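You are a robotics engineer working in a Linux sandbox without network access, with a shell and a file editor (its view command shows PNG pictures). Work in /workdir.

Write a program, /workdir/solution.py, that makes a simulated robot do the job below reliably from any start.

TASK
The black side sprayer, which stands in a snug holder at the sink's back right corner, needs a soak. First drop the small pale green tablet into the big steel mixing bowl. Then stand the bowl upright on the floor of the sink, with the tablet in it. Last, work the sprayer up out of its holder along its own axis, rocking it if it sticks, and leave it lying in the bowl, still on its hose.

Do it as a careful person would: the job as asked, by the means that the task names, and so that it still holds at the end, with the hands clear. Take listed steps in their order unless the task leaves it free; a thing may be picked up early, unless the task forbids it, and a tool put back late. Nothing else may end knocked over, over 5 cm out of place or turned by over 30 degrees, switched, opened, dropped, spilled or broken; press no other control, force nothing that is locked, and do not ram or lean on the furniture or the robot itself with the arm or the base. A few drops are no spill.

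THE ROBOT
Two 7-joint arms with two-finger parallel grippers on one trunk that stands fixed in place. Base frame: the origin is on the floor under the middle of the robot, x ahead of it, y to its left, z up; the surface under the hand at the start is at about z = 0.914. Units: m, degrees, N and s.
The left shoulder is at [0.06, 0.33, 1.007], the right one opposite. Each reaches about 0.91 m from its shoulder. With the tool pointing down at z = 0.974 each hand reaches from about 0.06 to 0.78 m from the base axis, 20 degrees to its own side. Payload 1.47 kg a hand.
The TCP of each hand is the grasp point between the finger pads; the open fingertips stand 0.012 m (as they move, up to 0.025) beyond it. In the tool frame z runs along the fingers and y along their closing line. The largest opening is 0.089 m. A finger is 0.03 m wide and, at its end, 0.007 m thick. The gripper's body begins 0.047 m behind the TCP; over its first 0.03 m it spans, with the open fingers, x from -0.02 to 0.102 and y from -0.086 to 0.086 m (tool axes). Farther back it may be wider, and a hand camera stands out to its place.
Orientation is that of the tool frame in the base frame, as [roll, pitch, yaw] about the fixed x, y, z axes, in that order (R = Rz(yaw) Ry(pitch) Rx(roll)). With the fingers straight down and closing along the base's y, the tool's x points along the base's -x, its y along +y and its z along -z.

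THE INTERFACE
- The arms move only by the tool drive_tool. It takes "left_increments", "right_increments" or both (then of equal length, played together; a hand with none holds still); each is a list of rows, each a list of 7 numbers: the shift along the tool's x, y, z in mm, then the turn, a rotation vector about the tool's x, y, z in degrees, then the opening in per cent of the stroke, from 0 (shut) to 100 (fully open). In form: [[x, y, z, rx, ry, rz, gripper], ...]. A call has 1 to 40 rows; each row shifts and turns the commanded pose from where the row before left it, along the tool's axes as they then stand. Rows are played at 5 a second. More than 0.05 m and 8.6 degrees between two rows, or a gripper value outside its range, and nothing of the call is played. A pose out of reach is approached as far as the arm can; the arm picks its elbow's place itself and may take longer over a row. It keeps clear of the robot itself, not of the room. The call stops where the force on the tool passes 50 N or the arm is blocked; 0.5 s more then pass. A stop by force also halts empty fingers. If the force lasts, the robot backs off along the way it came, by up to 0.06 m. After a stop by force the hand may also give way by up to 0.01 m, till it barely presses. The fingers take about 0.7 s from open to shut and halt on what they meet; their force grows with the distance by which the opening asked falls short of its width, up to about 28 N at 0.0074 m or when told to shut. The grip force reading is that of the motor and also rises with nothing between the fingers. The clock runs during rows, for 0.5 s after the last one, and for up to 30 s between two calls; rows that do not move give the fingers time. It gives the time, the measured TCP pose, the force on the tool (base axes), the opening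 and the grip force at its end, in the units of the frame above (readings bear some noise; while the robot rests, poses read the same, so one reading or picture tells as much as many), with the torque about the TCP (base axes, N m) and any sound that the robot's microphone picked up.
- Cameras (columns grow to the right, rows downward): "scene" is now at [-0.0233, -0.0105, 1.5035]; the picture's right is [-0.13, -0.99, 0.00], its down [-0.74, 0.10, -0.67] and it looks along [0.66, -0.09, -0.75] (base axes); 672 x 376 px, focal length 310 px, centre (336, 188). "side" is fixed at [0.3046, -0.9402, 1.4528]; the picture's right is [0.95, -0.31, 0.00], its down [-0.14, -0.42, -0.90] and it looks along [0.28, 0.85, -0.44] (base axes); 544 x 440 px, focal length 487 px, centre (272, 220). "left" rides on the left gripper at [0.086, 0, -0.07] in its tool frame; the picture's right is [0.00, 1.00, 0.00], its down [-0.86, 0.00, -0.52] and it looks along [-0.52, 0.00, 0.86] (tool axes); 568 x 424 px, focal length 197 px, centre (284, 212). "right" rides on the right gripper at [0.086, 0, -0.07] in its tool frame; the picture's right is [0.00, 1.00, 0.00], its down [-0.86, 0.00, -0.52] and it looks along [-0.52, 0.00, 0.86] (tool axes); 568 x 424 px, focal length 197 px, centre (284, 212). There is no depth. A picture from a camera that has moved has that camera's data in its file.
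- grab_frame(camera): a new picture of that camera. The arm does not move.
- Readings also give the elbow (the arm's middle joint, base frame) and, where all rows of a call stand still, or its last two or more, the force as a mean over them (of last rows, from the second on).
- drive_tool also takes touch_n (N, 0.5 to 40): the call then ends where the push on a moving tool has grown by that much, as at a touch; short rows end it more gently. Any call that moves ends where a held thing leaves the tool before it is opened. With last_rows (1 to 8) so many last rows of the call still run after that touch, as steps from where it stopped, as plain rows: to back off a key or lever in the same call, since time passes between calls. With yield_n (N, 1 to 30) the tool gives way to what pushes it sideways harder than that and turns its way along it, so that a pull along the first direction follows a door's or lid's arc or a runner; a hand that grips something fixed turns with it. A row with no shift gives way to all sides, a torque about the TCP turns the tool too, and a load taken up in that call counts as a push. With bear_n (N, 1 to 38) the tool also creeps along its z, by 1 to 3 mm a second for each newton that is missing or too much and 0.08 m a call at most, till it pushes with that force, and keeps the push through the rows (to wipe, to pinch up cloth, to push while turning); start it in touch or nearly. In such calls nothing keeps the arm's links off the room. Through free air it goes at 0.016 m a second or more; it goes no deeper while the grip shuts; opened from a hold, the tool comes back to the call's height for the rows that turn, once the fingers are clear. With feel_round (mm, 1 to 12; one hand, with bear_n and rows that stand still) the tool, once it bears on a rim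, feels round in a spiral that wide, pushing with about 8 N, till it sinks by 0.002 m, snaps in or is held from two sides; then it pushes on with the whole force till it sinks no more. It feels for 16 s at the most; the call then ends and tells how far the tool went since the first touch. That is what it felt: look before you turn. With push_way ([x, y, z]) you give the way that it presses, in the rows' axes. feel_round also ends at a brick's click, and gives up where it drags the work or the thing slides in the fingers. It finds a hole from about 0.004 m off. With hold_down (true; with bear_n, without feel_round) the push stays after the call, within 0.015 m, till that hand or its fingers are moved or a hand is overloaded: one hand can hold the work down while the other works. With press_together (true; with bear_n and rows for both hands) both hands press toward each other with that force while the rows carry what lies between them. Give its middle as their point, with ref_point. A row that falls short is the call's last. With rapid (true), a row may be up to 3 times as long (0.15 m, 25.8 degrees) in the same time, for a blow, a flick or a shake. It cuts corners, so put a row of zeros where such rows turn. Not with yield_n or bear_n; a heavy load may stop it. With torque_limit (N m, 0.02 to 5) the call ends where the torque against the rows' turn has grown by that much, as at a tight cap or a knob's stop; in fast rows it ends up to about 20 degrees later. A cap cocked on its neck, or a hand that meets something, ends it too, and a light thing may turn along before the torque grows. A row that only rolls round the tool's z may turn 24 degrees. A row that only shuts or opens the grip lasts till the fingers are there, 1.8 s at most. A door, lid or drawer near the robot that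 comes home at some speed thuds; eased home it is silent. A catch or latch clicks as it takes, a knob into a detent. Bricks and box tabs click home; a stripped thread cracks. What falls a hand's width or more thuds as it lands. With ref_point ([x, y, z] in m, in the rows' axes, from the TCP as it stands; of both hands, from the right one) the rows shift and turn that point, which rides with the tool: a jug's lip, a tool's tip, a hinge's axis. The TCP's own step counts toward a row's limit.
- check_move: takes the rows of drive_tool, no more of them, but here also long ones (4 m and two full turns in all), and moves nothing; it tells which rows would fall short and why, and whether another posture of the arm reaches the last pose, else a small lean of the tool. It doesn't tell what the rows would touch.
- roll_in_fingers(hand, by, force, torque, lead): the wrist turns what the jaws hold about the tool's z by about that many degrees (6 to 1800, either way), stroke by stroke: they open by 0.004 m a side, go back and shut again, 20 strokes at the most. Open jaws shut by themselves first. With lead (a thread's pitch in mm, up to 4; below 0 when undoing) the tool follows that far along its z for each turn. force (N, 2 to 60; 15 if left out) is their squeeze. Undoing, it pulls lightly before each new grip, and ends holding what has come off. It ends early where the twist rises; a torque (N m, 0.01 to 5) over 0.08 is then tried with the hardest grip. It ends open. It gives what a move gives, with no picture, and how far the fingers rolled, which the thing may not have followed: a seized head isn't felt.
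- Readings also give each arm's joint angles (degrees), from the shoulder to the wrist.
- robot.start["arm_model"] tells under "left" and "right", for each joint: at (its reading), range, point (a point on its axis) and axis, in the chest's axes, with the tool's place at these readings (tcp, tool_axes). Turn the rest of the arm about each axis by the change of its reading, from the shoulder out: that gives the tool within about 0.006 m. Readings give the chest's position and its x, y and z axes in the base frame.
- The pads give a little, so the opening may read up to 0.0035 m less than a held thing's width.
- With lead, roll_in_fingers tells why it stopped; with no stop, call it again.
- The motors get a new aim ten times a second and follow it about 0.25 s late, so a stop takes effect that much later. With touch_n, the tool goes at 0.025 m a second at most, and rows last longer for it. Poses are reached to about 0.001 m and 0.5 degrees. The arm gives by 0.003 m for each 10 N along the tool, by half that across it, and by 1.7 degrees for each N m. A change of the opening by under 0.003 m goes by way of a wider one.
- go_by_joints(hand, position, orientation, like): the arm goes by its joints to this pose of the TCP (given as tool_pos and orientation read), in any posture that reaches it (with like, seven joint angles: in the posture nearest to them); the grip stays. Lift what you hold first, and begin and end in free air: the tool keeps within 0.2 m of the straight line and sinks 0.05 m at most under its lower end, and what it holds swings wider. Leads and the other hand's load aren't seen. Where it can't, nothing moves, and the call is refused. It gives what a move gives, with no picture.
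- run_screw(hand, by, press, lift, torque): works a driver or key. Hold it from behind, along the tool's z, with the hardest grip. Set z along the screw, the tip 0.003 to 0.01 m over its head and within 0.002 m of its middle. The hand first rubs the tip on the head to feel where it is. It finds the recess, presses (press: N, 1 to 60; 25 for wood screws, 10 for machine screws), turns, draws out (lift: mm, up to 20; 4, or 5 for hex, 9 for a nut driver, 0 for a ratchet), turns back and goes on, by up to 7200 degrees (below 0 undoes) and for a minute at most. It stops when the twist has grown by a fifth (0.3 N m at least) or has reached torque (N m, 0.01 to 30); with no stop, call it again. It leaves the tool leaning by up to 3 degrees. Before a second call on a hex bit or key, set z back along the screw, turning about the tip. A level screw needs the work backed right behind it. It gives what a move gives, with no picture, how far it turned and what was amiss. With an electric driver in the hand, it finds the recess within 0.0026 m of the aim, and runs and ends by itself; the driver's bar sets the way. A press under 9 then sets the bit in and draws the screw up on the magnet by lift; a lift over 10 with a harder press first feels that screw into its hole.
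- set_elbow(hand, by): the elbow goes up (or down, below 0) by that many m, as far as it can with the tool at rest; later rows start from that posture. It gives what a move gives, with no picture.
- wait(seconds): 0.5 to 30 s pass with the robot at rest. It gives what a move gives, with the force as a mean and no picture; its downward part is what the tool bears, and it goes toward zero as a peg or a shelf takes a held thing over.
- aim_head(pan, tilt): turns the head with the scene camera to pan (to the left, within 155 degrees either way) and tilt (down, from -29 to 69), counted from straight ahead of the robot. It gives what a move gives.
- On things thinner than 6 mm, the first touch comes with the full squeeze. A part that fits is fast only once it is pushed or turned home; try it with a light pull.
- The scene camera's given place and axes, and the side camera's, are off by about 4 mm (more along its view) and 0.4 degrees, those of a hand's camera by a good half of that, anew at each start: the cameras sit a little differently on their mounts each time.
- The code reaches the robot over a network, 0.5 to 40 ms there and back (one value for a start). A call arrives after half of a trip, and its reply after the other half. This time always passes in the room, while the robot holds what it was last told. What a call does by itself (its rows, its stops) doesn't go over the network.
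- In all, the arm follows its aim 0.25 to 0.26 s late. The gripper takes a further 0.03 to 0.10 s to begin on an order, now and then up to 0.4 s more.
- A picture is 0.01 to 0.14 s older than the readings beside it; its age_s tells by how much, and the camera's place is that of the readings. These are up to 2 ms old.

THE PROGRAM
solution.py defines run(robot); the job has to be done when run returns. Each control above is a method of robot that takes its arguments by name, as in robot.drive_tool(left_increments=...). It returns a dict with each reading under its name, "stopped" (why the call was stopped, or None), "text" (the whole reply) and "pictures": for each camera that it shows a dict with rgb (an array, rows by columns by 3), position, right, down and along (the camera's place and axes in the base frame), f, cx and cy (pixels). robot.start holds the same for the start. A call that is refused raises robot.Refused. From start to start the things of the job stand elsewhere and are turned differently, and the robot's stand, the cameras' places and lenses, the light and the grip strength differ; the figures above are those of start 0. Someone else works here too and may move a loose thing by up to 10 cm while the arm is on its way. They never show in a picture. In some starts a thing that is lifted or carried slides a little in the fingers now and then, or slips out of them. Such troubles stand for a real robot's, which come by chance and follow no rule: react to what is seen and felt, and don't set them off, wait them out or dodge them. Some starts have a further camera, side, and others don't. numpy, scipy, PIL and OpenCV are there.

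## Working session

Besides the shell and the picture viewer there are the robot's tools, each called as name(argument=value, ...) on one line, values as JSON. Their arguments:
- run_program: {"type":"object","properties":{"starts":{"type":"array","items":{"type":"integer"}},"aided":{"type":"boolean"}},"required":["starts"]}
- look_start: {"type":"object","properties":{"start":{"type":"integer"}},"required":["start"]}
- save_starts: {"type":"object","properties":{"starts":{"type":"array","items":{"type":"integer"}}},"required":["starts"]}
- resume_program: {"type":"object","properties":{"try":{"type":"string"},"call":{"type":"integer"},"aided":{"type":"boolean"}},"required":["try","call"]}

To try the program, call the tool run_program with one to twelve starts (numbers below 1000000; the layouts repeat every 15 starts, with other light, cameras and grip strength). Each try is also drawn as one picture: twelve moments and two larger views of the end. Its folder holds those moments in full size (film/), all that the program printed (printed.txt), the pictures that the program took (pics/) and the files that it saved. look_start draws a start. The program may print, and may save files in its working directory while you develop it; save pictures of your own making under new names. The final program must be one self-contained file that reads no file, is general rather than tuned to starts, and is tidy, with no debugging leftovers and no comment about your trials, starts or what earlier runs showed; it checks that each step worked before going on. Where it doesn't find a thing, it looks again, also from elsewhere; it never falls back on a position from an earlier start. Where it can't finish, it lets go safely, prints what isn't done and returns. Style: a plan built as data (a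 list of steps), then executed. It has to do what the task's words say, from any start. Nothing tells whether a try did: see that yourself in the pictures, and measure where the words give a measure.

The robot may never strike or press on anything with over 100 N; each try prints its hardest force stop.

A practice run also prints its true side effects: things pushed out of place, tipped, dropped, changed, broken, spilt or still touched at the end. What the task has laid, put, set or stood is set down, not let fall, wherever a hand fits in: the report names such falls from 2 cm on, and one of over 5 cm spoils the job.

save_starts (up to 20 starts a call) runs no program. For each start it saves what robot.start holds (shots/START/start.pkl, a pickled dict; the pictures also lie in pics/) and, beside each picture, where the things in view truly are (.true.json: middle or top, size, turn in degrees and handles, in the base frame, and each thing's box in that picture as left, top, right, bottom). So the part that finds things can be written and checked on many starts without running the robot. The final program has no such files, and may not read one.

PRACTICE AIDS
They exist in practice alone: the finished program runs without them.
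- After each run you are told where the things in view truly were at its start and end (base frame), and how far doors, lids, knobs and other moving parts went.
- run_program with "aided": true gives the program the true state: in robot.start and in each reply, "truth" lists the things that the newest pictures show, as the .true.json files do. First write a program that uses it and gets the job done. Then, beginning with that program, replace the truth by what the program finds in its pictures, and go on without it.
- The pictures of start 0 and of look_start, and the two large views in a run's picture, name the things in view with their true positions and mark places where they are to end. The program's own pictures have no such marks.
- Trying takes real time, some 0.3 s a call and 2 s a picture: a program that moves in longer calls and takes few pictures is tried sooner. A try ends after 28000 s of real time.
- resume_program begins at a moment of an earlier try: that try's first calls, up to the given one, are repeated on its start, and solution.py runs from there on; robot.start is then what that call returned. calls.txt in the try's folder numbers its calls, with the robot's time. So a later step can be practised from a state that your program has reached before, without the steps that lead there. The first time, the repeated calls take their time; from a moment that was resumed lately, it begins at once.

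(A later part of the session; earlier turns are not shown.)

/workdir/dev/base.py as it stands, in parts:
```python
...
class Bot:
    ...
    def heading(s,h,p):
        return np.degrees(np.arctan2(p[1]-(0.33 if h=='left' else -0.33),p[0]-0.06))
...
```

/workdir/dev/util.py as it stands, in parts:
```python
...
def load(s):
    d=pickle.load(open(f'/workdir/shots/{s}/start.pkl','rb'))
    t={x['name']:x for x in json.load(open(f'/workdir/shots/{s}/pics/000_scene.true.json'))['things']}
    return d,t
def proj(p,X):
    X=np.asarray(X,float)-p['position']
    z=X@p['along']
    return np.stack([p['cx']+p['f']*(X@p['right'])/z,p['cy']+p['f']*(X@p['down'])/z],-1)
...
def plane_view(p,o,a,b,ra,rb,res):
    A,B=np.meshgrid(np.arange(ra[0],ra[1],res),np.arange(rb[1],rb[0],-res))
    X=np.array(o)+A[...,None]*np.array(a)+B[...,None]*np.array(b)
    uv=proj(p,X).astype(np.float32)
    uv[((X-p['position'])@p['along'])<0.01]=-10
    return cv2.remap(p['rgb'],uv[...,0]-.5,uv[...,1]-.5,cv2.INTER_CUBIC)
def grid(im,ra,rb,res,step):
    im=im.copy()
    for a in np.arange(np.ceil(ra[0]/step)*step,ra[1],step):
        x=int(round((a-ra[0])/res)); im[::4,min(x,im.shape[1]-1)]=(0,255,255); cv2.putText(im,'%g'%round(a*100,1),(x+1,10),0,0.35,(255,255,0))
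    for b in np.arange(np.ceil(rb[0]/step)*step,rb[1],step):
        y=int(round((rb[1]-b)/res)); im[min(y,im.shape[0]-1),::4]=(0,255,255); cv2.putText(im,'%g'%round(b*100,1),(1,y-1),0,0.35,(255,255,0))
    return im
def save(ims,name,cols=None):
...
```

```bash
cd /workdir/dev; python3 - <<'E'
from util import *; import glob
ims=[]
for s in (0,3,12):
    for pat in ('*low_left','*end_left'):
        d=pickle.load(open(glob.glob(f'../runs/006_start{s}/{pat}.pkl')[0],'rb')); ims.append(d['pic']['rgb'][:340,60:500])
    d=pickle.load(open(glob.glob(f'../runs/006_start{s}/*end_scene.pkl')[0],'rb')); u,v=proj(d['pic'],d['truth']['steel mixing bowl']['centre']).astype(int)
    ims.append(cv2.resize(d['pic']['rgb'][v-125:v+45,u-70:u+110],None,fx=2,fy=2,interpolation=cv2.INTER_CUBIC)); print(s,d['truth']['side sprayer'])
save(ims,'v.png',3)
E
tail -22 ../runs/006_start12/log.txt | grep -v 'bowl\|tablet\|trigger' | cut -c1-130
```

```text
0 {'name': 'side sprayer', 'centre': [0.628, 0.29, 0.768], 'size': [0.058, 0.068, 0.169], 'yaw': 73.0, 'tilt': 128, 'foot_top_z': [0.682, 0.853]}
3 {'name': 'side sprayer', 'centre': [0.476, 0.376, 0.77], 'size': [0.058, 0.068, 0.169], 'yaw': 61.0, 'tilt': 131, 'foot_top_z': [0.684, 0.856]}
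12 {'name': 'side sprayer', 'centre': [0.648, 0.174, 0.754], 'size': [0.058, 0.068, 0.169], 'yaw': -16.0, 'tilt': 134, 'foot_top_z': [0.673, 0.836]}
145.5 l 627.1 190.7 776.2 | 180 -28 -65 F 1.3 0.2 0.4 T -0.17 0.02 0.20 w35.5 J -43 49 53 115 -30 22 -43 
    TRUE side sprayer [0.615, 0.185, 0.768] yaw 16.0 tilt 112 [0.697, 0.84] 
147.0 l 629.3 189.9 767.6 | 180 -28 -65 F 2.0 -0.6 1.0 T -0.19 -0.03 0.19 w35.5 J -42 50 52 114 -31 21 -43  err 0.0328 stopped in 
148.2 l 629.4 190.1 767.6 | 180 -28 -65 F 1.0 -0.2 0.8 T -0.19 -0.01 0.20 w35.5 J -42 50 52 114 -31 21 -43 
    TRUE side sprayer [0.618, 0.184, 0.76] yaw 16.0 tilt 113 [0.687, 0.833] 
149.1 l 629.2 189.9 767.6 | 180 -28 -65 F 2.2 -0.5 1.6 T -0.19 0.00 0.21 w35.5 J -42 50 52 114 -31 21 -43  err 0.0328 stopped in r
150.2 l 628.6 189.5 767.6 | 180 -28 -65 F 1.4 0.1 0.5 T -0.15 -0.04 0.21 w35.5 J -42 50 52 114 -31 21 -43 
    TRUE side sprayer [0.617, 0.183, 0.76] yaw 16.0 tilt 113 [0.687, 0.833] 
151.8 l 628.3 190.3 767.2 | 180 -28 -65 F 0.2 0.4 0.1 T 0.04 -0.01 0.00 w62.2 J -42 50 52 114 -31 21 -44 
    TRUE side sprayer [0.634, 0.167, 0.767] yaw 19.0 tilt 139 [0.676, 0.858] 
155.6 l 589.0 265.1 964.7 | -180 0 -65 F 0.7 -1.6 -0.7 T 0.05 -0.04 0.03 w62.2 J -47 24 64 101 -23 69 -42  err 0.0033
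    TRUE side sprayer [0.648, 0.174, 0.754] yaw -16.0 tilt 134 [0.673, 0.836] 
157.6 l 525.6 278.0 1113.7 | -180 0 -65 F -0.1 0.4 0.0 T -0.05 0.01 -0.02 w62.2 J -73 -6 76 94 5 87 -63  err 0.0033
160.0 l 249.6 549.7 1250.3 | -180 0 49 F 0.8 0.0 -0.1 T -0.02 0.00 0.01 w62.2 J -47 -24 -1 92 -1 112 1 joints
```

View /workdir/v.png

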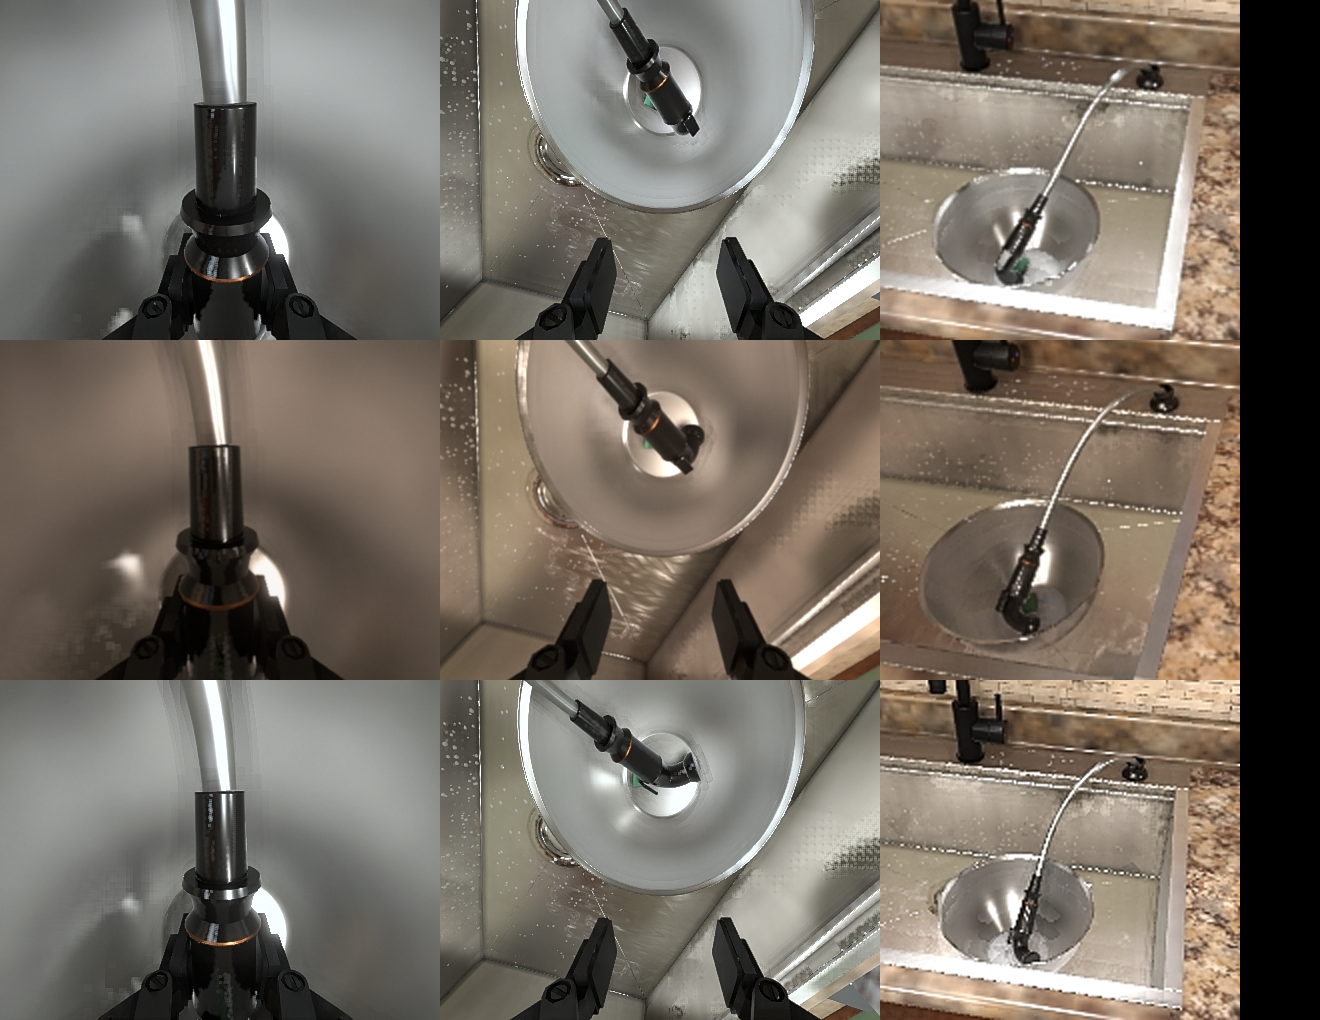

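```bash
cd /workdir/dev; python3 - <<'E'
from util import *; import glob
acc=[];accf=[]
ra,rb=(-0.5,0.5),(-0.32,0.38)
for f in sorted(glob.glob('../runs/006*/s0[12]_survey*')):
    d=pickle.load(open(f,'rb')); S=np.array(d['truth']['sink']['top'])
    accf.append(plane_view(d['pic'],S,[0,-1,0],[1,0,0],ra,rb,0.0014)); S[2]=0.914
    acc.append(plane_view(d['pic'],S,[0,-1,0],[1,0,0],ra,rb,0.0014))
ims=[grid(np.mean(a,0).astype(np.uint8),ra,rb,0.0014,0.1) for a in (acc,accf)]
save(ims,'v.png',2)
ims=[]
for s in (0,3,11):
  for f in sorted(glob.glob(f'../runs/006_start{s}/*_spray_*'))[0:3:2]:
    d=pickle.load(open(f,'rb')); S=np.array(d['truth']['sink']['top']); S[2]=0; o=S+[0.262,-0.319,0]
    a=np.cross(o-d['pic']['position'],[0,0,1]); a/=np.linalg.norm(a)
    ra,rb=(-0.055,0.055),(0.89,1.1)
    ims.append(grid(plane_view(d['pic'],o,a,[0,0,1],ra,rb,0.0005),ra,rb,0.0005,0.02))
save(ims,'v2.png',6)
E
```

```text
(no output)
```

View /workdir/v.png

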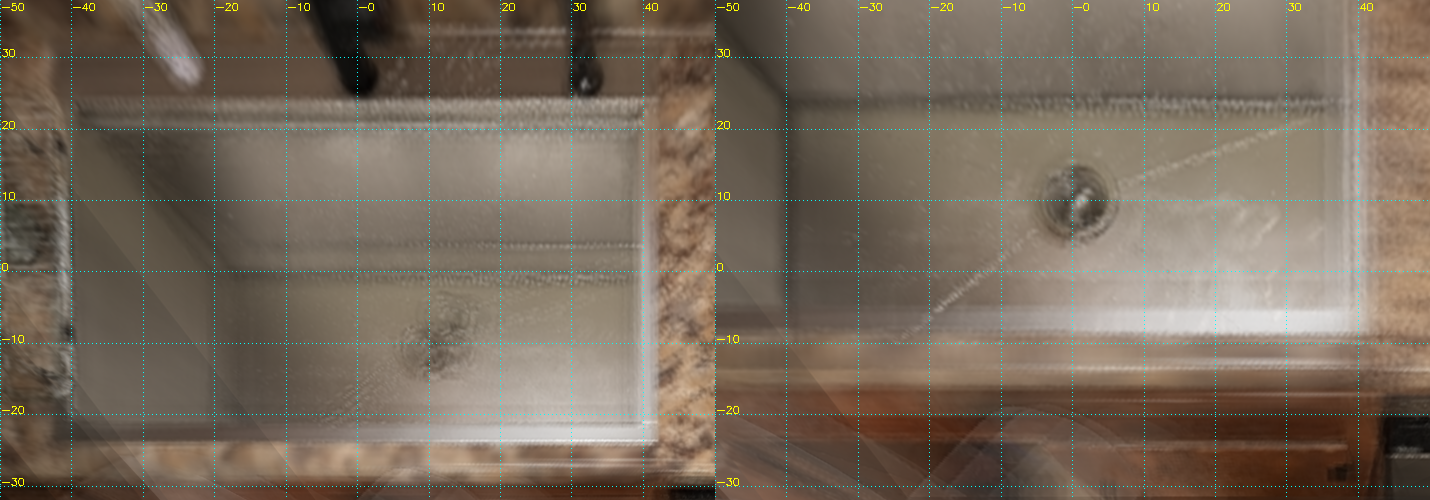

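View /workdir/v2.png

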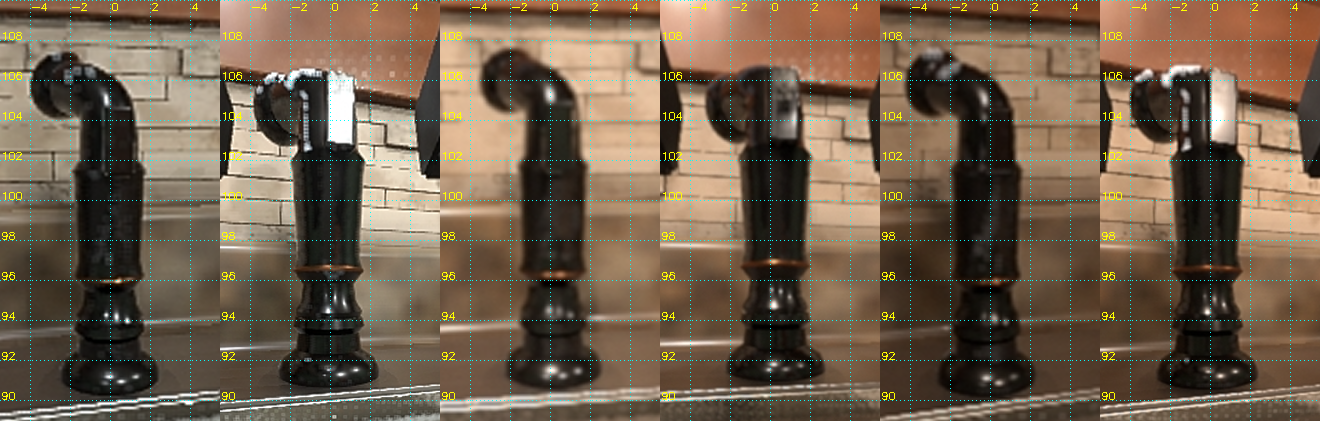

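save_starts(starts=[20,21,22,23,24,25,26,27,28,29,30,31,32,33,34,35,36,37,38,39])

```text
shots/20: start.pkl, pics/000_scene.true.json, pics/000_right.true.json, pics/000_left.true.json, pics/000_side.true.json
shots/21: start.pkl, pics/000_scene.true.json, pics/000_right.true.json, pics/000_left.true.json, pics/000_side.true.json
shots/22: start.pkl, pics/000_scene.true.json, pics/000_right.true.json, pics/000_left.true.json, pics/000_side.true.json
shots/23: start.pkl, pics/000_scene.true.json, pics/000_right.true.json, pics/000_left.true.json, pics/000_side.true.json
shots/24: start.pkl, pics/000_scene.true.json, pics/000_right.true.json, pics/000_left.true.json, pics/000_side.true.json
shots/25: start.pkl, pics/000_scene.true.json, pics/000_right.true.json, pics/000_left.true.json, pics/000_side.true.json
shots/26: start.pkl, pics/000_scene.true.json, pics/000_right.true.json, pics/000_left.true.json, pics/000_side.true.json
shots/27: start.pkl, pics/000_scene.true.json, pics/000_right.true.json, pics/000_left.true.json, pics/000_side.true.json
shots/28: start.pkl, pics/000_scene.true.json, pics/000_right.true.json, pics/000_left.true.json, pics/000_side.true.json
shots/29: start.pkl, pics/000_scene.true.json, pics/000_right.true.json, pics/000_left.true.json, pics/000_side.true.json
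shots/30: start.pkl, pics/000_scene.true.json, pics/000_right.true.json, pics/000_left.true.json, pics/000_side.true.json
shots/31: start.pkl, pics/000_scene.true.json, pics/000_right.true.json, pics/000_left.true.json, pics/000_side.true.json
shots/32: start.pkl, pics/000_scene.true.json, pics/000_right.true.json, pics/000_left.true.json, pics/000_side.true.json
shots/33: start.pkl, pics/000_scene.true.json, pics/000_right.true.json, pics/000_left.true.json, pics/000_side.true.json
shots/34: start.pkl, pics/000_scene.true.json, pics/000_right.true.json, pics/000_left.true.json, pics/000_side.true.json
shots/35: start.pkl, pics/000_scene.true.json, pics/000_right.true.json, pics/000_left.true.json, pics/000_side.true.json
shots/36: start.pkl, pics/000_scene.true.json, pics/000_right.true.json, pics/000_left.true.json, pics/000_side.true.json
start 37: the simulator could not run this start; take another
shots/38: start.pkl, pics/000_scene.true.json, pics/000_right.true.json, pics/000_left.true.json, pics/000_side.true.json
shots/39: start.pkl, pics/000_scene.true.json, pics/000_right.true.json, pics/000_left.true.json, pics/000_side.true.json
```

```bash
cd /workdir; mkdir -p src; cat > src/a_head.py <<'E'
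"""Soak the side sprayer: tablet into the bowl, bowl into the sink, sprayer into the bowl.

The job is the list PLAN at the end of this file. Each step acts and is then checked from fresh
pictures and readings; a step that did not work is tried again from whatever is then seen.
Units are m, N and degrees, in the robot's base frame unless said otherwise.
"""
from collections import namedtuple

import cv2
import numpy as np
from scipy import ndimage, optimize
from scipy.spatial.transform import Rotation, Slerp

UP = np.array([0.0, 0.0, 1.0])

# Sizes of the furniture and of the things.
COUNTER_Z = 0.914
SINK_Z = COUNTER_Z - 0.219
# The sink's own frame: origin amid its floor, x toward the wall, y to the left.
SINK_FRONT, SINK_BACK, SINK_RIGHT, SINK_LEFT = -0.212, 0.238, -0.392, 0.400
SINK_FLANGE = 0.026
COUNTER_FRONT, COUNTER_BACK = -0.28, 0.33
TABLET_SIZE = (0.034, 0.024, 0.015)
BOWL_HEIGHT, BOWL_LIP, BOWL_WALL = 0.124, 0.129, 0.118
BOWL_WALL_LEAN = 12.0
# The sprayer in its holder: (height over the counter, radius).
SPRAYER_PROFILE = np.array([(0.002, 0.024), (0.008, 0.023), (0.016, 0.016), (0.044, 0.014),
                            (0.052, 0.0165), (0.102, 0.0165), (0.108, 0.014), (0.130, 0.014)])
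HANDLE_Z = COUNTER_Z + 0.079


# ---------------------------------------------------------------- geometry

def unit(vector):
    return np.asarray(vector, float) / np.linalg.norm(vector)


def level(heading):
    """The level unit vector with this heading."""
    return np.array([np.cos(np.radians(heading)), np.sin(np.radians(heading)), 0.0])


def heading_of(vector):
    return float(np.degrees(np.arctan2(vector[1], vector[0])))


def wrap(angle):
    return (angle + 180.0) % 360.0 - 180.0


def at_height(point, z):
    return np.array([point[0], point[1], z], float)


def apart(a, b):
    """Level distance between two points."""
    return float(np.hypot(a[0] - b[0], a[1] - b[1]))


def tool_axes(heading, lean=0.0, roll=0.0):
    """Fingers down with the camera opposite to the heading, leant toward the heading, then rolled."""
    return Rotation.from_euler("ZYZ", [heading, 180.0 - lean, roll], degrees=True).as_matrix()


def turned(axes, about, angle):
    return Rotation.from_rotvec(unit(about) * angle, degrees=True).as_matrix() @ axes


class Sink(namedtuple("Sink", "x y yaw")):
    """Where the sink is."""

    def point(self, x, y, z):
        return np.array([self.x, self.y, z]) + level(self.yaw) * x + level(self.yaw + 90) * y

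    def local(self, point):
        offset = np.asarray(point, float) - [self.x, self.y, 0.0]
        return offset @ level(self.yaw), offset @ level(self.yaw + 90)

    def holds(self, point, margin=0.0):
        x, y = self.local(point)
        return ((x > SINK_FRONT + margin) & (x < SINK_BACK - margin)
                & (y > SINK_RIGHT + margin) & (y < SINK_LEFT - margin))


E
cat > src/b_vision.py <<'E'
# ---------------------------------------------------------------- seeing

class Picture:
    """A picture with its camera."""

    def __init__(self, data):
        self.rgb = np.asarray(data["rgb"], np.float32)
        self.position = np.asarray(data["position"], float)
        self.axes = np.array([data["right"], data["down"], data["along"]], float)
        self.focal = float(data["f"])
        self.centre = np.array([data["cx"], data["cy"]], float) - 0.5
        self.shade = np.log(self.rgb + 12.0)

    def pixels(self, points):
        local = (np.asarray(points, float) - self.position) @ self.axes.T
        depth = local[..., 2:]
        pixels = self.centre + self.focal * local[..., :2] / np.maximum(depth, 0.01)
        return np.where(depth > 0.01, pixels, -1e3).astype(np.float32)

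    def rays(self, pixels):
        flat = (np.asarray(pixels, float) - self.centre) / self.focal
        return flat @ self.axes[:2] + self.axes[2]

    def on_plane(self, pixels, z):
        rays = self.rays(pixels)
        return self.position + rays * (z - self.position[2]) / np.minimum(rays[..., 2:], -1e-3)

    def sample(self, image, points):
        """The image's values at a 2-D array of points, and which of these are in view."""
        pixels = self.pixels(points)
        seen = np.all((pixels >= 1) & (pixels <= np.array(self.rgb.shape[1::-1]) - 2), axis=-1)
        return cv2.remap(image, pixels, None, cv2.INTER_LINEAR, borderMode=cv2.BORDER_REPLICATE), seen


def level_grid(centre, half_x, half_y, cell, yaw=0.0):
    """A level grid of points round the centre; its first index runs along the heading yaw."""
    xs, ys = (np.arange(-round(half / cell), round(half / cell) + 1) * cell for half in (half_x, half_y))
    return np.asarray(centre, float) + xs[:, None, None] * level(yaw) + ys[None, :, None] * level(yaw + 90)


def slopes(image, blur):
    """The image's slopes along its first and its second index."""
    image = cv2.GaussianBlur(image, (0, 0), blur)
    return cv2.Sobel(image, cv2.CV_32F, 0, 1) / 8, cv2.Sobel(image, cv2.CV_32F, 1, 0) / 8


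def mottling(picture):
    """Near 1 on speckled stone, near 0 on plain steel and along clean edges."""
    down, across = slopes(picture.shade.mean(axis=2), 1.0)
    a, b, c = (cv2.GaussianBlur(v, (0, 0), 2.0) for v in (down * down, down * across, across * across))
    weakest = np.sqrt(np.maximum((a + c) / 2 - np.hypot((a - c) / 2, b), 0))
    return np.clip((weakest - 0.005) / 0.012, 0, 1).astype(np.float32)


def find_sink(picture):
    """Fit the sink's straight edges, its plain inside and the stone to its right. Gives (Sink, score)."""
    cell = 0.005
    mottled = mottling(picture)
    front, right = SINK_FRONT - SINK_FLANGE, SINK_RIGHT - SINK_FLANGE

    def box_mean(image, x0, x1, y0, y1):
        size = [2 * round((high - low) / cell / 2) + 1 for low, high in ((y0, y1), (x0, x1))]
        shift = np.float32([[1, 0, -(y0 + y1) / 2 / cell], [0, 1, -(x0 + x1) / 2 / cell]])
        return cv2.warpAffine(cv2.blur(image, size), shift, image.shape[::-1])

    def straight_edges(grid):
        shade, seen = picture.sample(picture.shade, grid)
        runs = (cv2.blur(slope, size) for slope, size in zip(slopes(shade, 0.7), ((25, 1), (1, 25))))
        strengths = (np.linalg.norm(run, axis=2) * seen for run in runs)
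        return [strength / (strength + 0.08) for strength in strengths]

    def best_at(yaw):
        grid = level_grid([0.6, 0.3, COUNTER_Z], 0.7, 1.0, cell, yaw)
        along, across = straight_edges(grid)
        floor_along, floor_across = straight_edges(grid + UP * (SINK_Z - COUNTER_Z))
        stone, seen = picture.sample(mottled, grid)
        edges = [box_mean(along, x, x, SINK_RIGHT, 0.2) for x in (front, SINK_FRONT, SINK_BACK)]
        edges += [box_mean(across, front, SINK_BACK, y, y) for y in (right, SINK_RIGHT)]
        edges += [box_mean(floor_along, SINK_BACK, SINK_BACK, -0.3, SINK_LEFT),
                  box_mean(floor_across, 0.0, SINK_BACK, SINK_LEFT, SINK_LEFT)]
        plain, stone = (1 - stone) * seen, stone * seen
        areas = [box_mean(plain, SINK_FRONT + 0.03, SINK_BACK - 0.06, SINK_RIGHT, SINK_LEFT),
                 box_mean(plain, SINK_FRONT, SINK_BACK, SINK_RIGHT, SINK_RIGHT + 0.1),
                 box_mean(stone, front, SINK_BACK, right - 0.1, right)]
        score = np.mean(edges, axis=0) * np.prod(areas, axis=0) ** 0.5
        index = np.unravel_index(np.nanargmax(score), score.shape)
        return Sink(*grid[index][:2], yaw), float(score[index])

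    rough = max(map(best_at, np.arange(-24.0, 25.0, 3.0)), key=lambda fit: fit[1])[0]
    return max(map(best_at, rough.yaw + np.arange(-2.0, 2.1, 0.5)), key=lambda fit: fit[1])


def find_bowl(picture, floor_z, near, reach, cell=0.002, allowed=None):
    """Fit the lip of an upright bowl that stands at floor_z within reach of a point.

    Gives the middle of its foot and the share of the lip along which an edge is seen.
    """
    half = reach + BOWL_LIP + 0.02
    grid = level_grid(at_height(near, floor_z + BOWL_HEIGHT), half, half, cell)
    shade, seen = picture.sample(picture.shade, grid)
    dx, dy = slopes(shade, 0.9)
    xx, xy, yy = ((a * b).sum(axis=2) * seen for a, b in ((dx, dx), (dx, dy), (dy, dy)))
    norm = xx + yy + 0.025 ** 2
    offsets = level_grid([0, 0, 0], BOWL_LIP + 0.01, BOWL_LIP + 0.01, cell)
    radius, angle = np.hypot(offsets[..., 0], offsets[..., 1]), np.arctan2(offsets[..., 1], offsets[..., 0])
    ring = sum(weight * np.exp(-0.5 * ((radius - r) / (0.7 * cell)) ** 2)
               for r, weight in ((BOWL_LIP, 1.0), (BOWL_WALL, 0.5)))
    ring /= ring.sum()
    score = (cv2.filter2D((xx - yy) / norm, -1, ring * np.cos(2 * angle))
             + cv2.filter2D(2 * xy / norm, -1, ring * np.sin(2 * angle)))
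    inside = (radius < BOWL_WALL - 0.015).astype(np.float32)
    stone = cv2.filter2D(picture.sample(mottling(picture), grid)[0] * seen, -1, inside / inside.sum())
    score *= np.clip(2.0 - 2.0 * stone, 0, 1)
    score[np.hypot(grid[..., 0] - near[0], grid[..., 1] - near[1]) > reach] = 0
    if allowed is not None:
        score[~allowed(grid)] = 0
    index = np.unravel_index(score.argmax(), score.shape)
    return at_height(grid[index], floor_z), float(score[index])


Tablet = namedtuple("Tablet", "place yaw misfit")


def find_tablets(picture, floor_z):
    """Pale green patches, taken to lie at floor_z, the most tablet-like first."""
    red, green, blue = np.moveaxis(cv2.GaussianBlur(picture.shade, (0, 0), 0.7), 2, 0)
    greenness = green - np.maximum(0.7 * red + 0.3 * blue, 0.3 * red + 0.7 * blue)
    labels, _ = ndimage.label(greenness > 0.11)
    usual = np.median(green)
    found = []
    for label, box in enumerate(ndimage.find_objects(labels), 1):
        patch = labels[box] == label
        if patch.sum() < 10:
            continue
        patch &= greenness[box] > 0.55 * np.percentile(greenness[box][patch], 80)
        pixels = np.argwhere(patch)[:, ::-1] + [box[1].start, box[0].start]
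        corners = (pixels[:, None] + [(-0.4, 0), (0.4, 0), (0, -0.4), (0, 0.4)]).reshape(-1, 2)
        points = picture.on_plane(corners, floor_z + TABLET_SIZE[2] - 0.002)[:, :2]
        middle, sides, yaw = cv2.minAreaRect((points * 1000).astype(np.float32))
        if sides[0] < sides[1]:
            sides, yaw = sides[::-1], yaw + 90
        size_error = np.abs(np.log(np.maximum(sides, 1) / 1000 / TABLET_SIZE[:2])).max()
        too_dark = max(0.0, usual - 0.1 - np.median(green[box][patch]))
        too_vivid = max(0.0, np.median((green - np.minimum(red, blue))[box][patch]) - 0.6)
        found.append(Tablet(at_height(np.array(middle) / 1000, floor_z), yaw,
                            float(size_error + 2 * too_dark + 2 * too_vivid)))
    return sorted(found, key=lambda tablet: tablet.misfit)


def outline_contrast(picture, feet, band):
    """How much darker than beside it the picture is in the outline of a sprayer standing at each foot."""
    heights = np.linspace(SPRAYER_PROFILE[0, 0], SPRAYER_PROFILE[-1, 0], 33)
    radii = np.interp(heights, *SPRAYER_PROFILE.T)
    toward = (feet - picture.position) * [1, 1, 0]
    toward = (toward / np.linalg.norm(toward, axis=1, keepdims=True))[:, None]
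    aside = np.cross(toward, UP)
    arc = np.radians(np.linspace(-60, 60, 9))[:, None]
    outward = np.concatenate([aside + 0 * radii[:, None], -aside + 0 * radii[:, None],
                              aside * np.sin(arc) - toward * np.cos(arc)], axis=1)
    radii = np.r_[radii, radii, np.full(len(arc), radii[0])][:, None]
    axis = feet[:, None] + np.r_[heights, heights, np.zeros(len(arc))][:, None] * UP
    grey = picture.shade.mean(axis=2)
    inner, outer = (picture.sample(grey, axis + outward * (radii + step))[0] for step in (-band, band))
    return np.clip(outer - inner, -0.7, 0.7).mean(axis=1)


def find_standing_sprayer(pictures, near, reach):
    """Fit the outline of the sprayer in its holder. Gives its foot and the least contrast in any picture."""
    foot = at_height(near, COUNTER_Z)
    for half, cell, band in ((reach, 0.003, 0.006), (0.012, 0.0007, 0.002)):
        feet = level_grid(foot, half, half, cell).reshape(-1, 3)
        score = np.mean([outline_contrast(picture, feet, band) for picture in pictures], axis=0)
        foot = feet[score >= score.max() - 0.01].mean(axis=0)
    return foot, min(float(outline_contrast(picture, foot[None], 0.005)[0]) for picture in pictures)


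E
cat > dev/tv.py <<'E'
import sys,glob,time; sys.path.insert(0,'/workdir/dev')
from util import load,pickle
exec(open('/workdir/src/a_head.py').read()+open('/workdir/src/b_vision.py').read())
np.set_printoptions(precision=0,suppress=True)
def one(tag,p,t):
    p=Picture(p); S=np.array(t['sink']['top']); B=np.array(t['steel mixing bowl']['centre']); T=np.array(t['dishwasher tablet']['centre'])
    t0=time.time(); s,sc=find_sink(p); t1=time.time()
    b,bs=find_bowl(p,COUNTER_Z,[0.6,-0.3],0.6,0.004)
    b2,bs2=find_bowl(p,COUNTER_Z,[0.6,-0.3],0.6,0.004,allowed=lambda g:np.hypot(g[...,0]-B[0],g[...,1]-B[1])>0.06)
    ts=[x for x in find_tablets(p,COUNTER_Z) if abs(x.place[0]-S[0])<0.33 and abs(x.place[1])<1.0]
    f,c=find_standing_sprayer([p],S+[0.262,-0.319,0],0.08)
    print(tag,'sink',(np.array(s[:2])-S[:2])*1000,s.yaw,'%.2f'%sc,'bowl',(b-B)[:2]*1000,'%.2f %.2f'%(bs,bs2),'tab',*['%d/%.2f'%(apart(x.place,T)*1000,x.misfit) for x in ts[:2]],'spr',(f-S-[0.262,-0.319,0])[:2]*1000,'%.2f'%c)
if __name__=='__main__':
  for f in sorted(glob.glob('/workdir/runs/006*/s0[12]_survey*')):
    d=pickle.load(open(f,'rb')); one(f[23:29],d['pic'],d['truth'])
  for s in range(20,40):
    d,t=load(s); one(s,d['pictures']['scene'],t)
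E
time python3 dev/tv.py 2>&1
```

```text
0/s01_ sink [ 5. -0.] 0.0 0.42 bowl [ 6. -5.] 0.41 0.38 tab 10/0.15 310/1.52 spr [11. -3.] 0.63
0/s02_ sink [  6. -10.] -0.5 0.37 bowl [ 6. -9.] 0.41 0.31 tab spr [11. -6.] 0.63
1/s01_ sink [-1. -1.] 0.5 0.45 bowl [-255.  307.] 0.44 0.44 tab 8/0.17 314/1.79 spr [10. -1.] 0.63
1/s02_ sink [ 2. -2.] 1.0 0.38 bowl [ 9. -9.] 0.55 0.35 tab spr [12. -1.] 0.64
11/s01 sink [-6. 10.] 0.5 0.38 bowl [-196.  352.] 0.30 0.30 tab 18/0.03 350/2.35 spr [-6. 11.] 0.62
11/s02 sink [-11.  10.] 0.5 0.33 bowl [-8. 16.] 0.35 0.31 tab 18/0.05 spr [-10.  10.] 0.64
12/s01 sink [ 0. -0.] -0.5 0.41 bowl [0. 0.] 0.52 0.28 tab 10/0.11 318/1.42 spr [4. 2.] 0.67
12/s02 sink [-5.  0.] 0.0 0.38 bowl [-4.  4.] 0.55 0.30 tab spr [-3.  1.] 0.65
3/s01_ sink [-2. -6.] 0.5 0.34 bowl [ 6. -8.] 0.49 0.31 tab 5/0.06 360/1.55 spr [ 4. -2.] 0.58
3/s02_ sink [-2. -3.] 1.5 0.34 bowl [10. -8.] 0.48 0.22 tab spr [ 8. -2.] 0.58
4/s01_ sink [-5.  0.] 0.0 0.44 bowl [ 7. -3.] 0.41 0.39 tab 7/0.13 352/2.26 spr [4. 3.] 0.61
4/s02_ sink [-3.  1.] 1.0 0.38 bowl [  7. -11.] 0.48 0.39 tab spr [ 4. -1.] 0.61
20 sink [-28.  -0.] -1.0 0.29 bowl [0. 1.] 0.38 0.34 tab 4/0.06 313/2.43 spr [ 25. -30.] 0.35
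21 sink [ 1. -5.] -0.5 0.34 bowl [-326.  402.] 0.32 0.32 tab 16/0.03 373/2.81 spr [-83. -12.] 0.44
22 sink [ 6. -1.] -1.0 0.37 bowl [ 4. -2.] 0.52 0.30 tab 1/0.05 510/1.43 spr [10.  1.] 0.63
23 sink [-2. 10.] 1.0 0.33 bowl [-150.  253.] 0.36 0.36 tab 8/0.09 309/2.80 spr [10.  6.] 0.61
24 sink [-27.   1.] -1.0 0.33 bowl [-280.  470.] 0.30 0.30 tab 4/0.02 518/2.50 spr [-82. -14.] 0.48
25 sink [  6. -10.] -0.5 0.34 bowl [ 2. -7.] 0.48 0.27 tab 10/0.04 322/1.75 spr [  5. -10.] 0.39
26 sink [-6.  5.] 0.5 0.41 bowl [-364.  368.] 0.31 0.31 tab 9/0.11 389/2.60 spr [-3.  5.] 0.57
27 sink [10. -0.] -0.5 0.37 bowl [-224.  368.] 0.34 0.34 tab 6/0.14 439/2.49 spr [17.  3.] 0.61
28 sink [ 5. -5.] 0.0 0.36 bowl [-312.  316.] 0.38 0.38 tab 4/0.06 512/1.93 spr [ 7. -2.] 0.66
29 sink [-5. -5.] 0.0 0.37 bowl [-199.  297.] 0.32 0.32 tab 7/0.04 500/2.78 spr [-3. -4.] 0.63
30 sink [ -1. -10.] 0.5 0.26 bowl [618. -65.] 0.33 0.33 tab 12/0.04 387/2.32 spr [-92.  17.] 0.40
31 sink [ 0. -0.] 0.0 0.36 bowl [-3. -1.] 0.35 0.34 tab 5/0.09 362/2.69 spr [-33.   6.] 0.44
32 sink [-20.  -5.] 0.0 0.25 bowl [-285.  282.] 0.33 0.33 tab 10/0.19 spr [ 10. -11.] 0.37
33 sink [-5.  0.] 0.0 0.42 bowl [2. 4.] 0.38 0.32 tab 5/0.04 397/2.06 spr [-3.  3.] 0.63
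34 sink [2. 1.] 1.0 0.43 bowl [-209.  489.] 0.39 0.39 tab 8/0.08 372/2.39 spr [-69. -64.] 0.38
35 sink [3. 1.] 1.0 0.34 bowl [12.  1.] 0.37 0.30 tab 8/0.33 1530/1.03 spr [-25.  21.] 0.38
36 sink [-1.  0.] 0.5 0.35 bowl [-326.  410.] 0.35 0.35 tab 3/0.12 357/2.54 spr [-92. -62.] 0.34
Traceback (most recent call last):
  File "/workdir/dev/tv.py", line 17, in <module>
    d,t=load(s); one(s,d['pictures']['scene'],t)
        ~~~~^^^
  File "/workdir/dev/util.py", line 4, in load
    d=pickle.load(open(f'/workdir/shots/{s}/start.pkl','rb'))
                  ~~~~^^^^^^^^^^^^^^^^^^^^^^^^^^^^^^^^^^^^^^
FileNotFoundError: [Errno 2] No such file or directory: '/workdir/shots/37/start.pkl'
real	0m28.251s
user	0m28.770s
sys	0m3.444s
```

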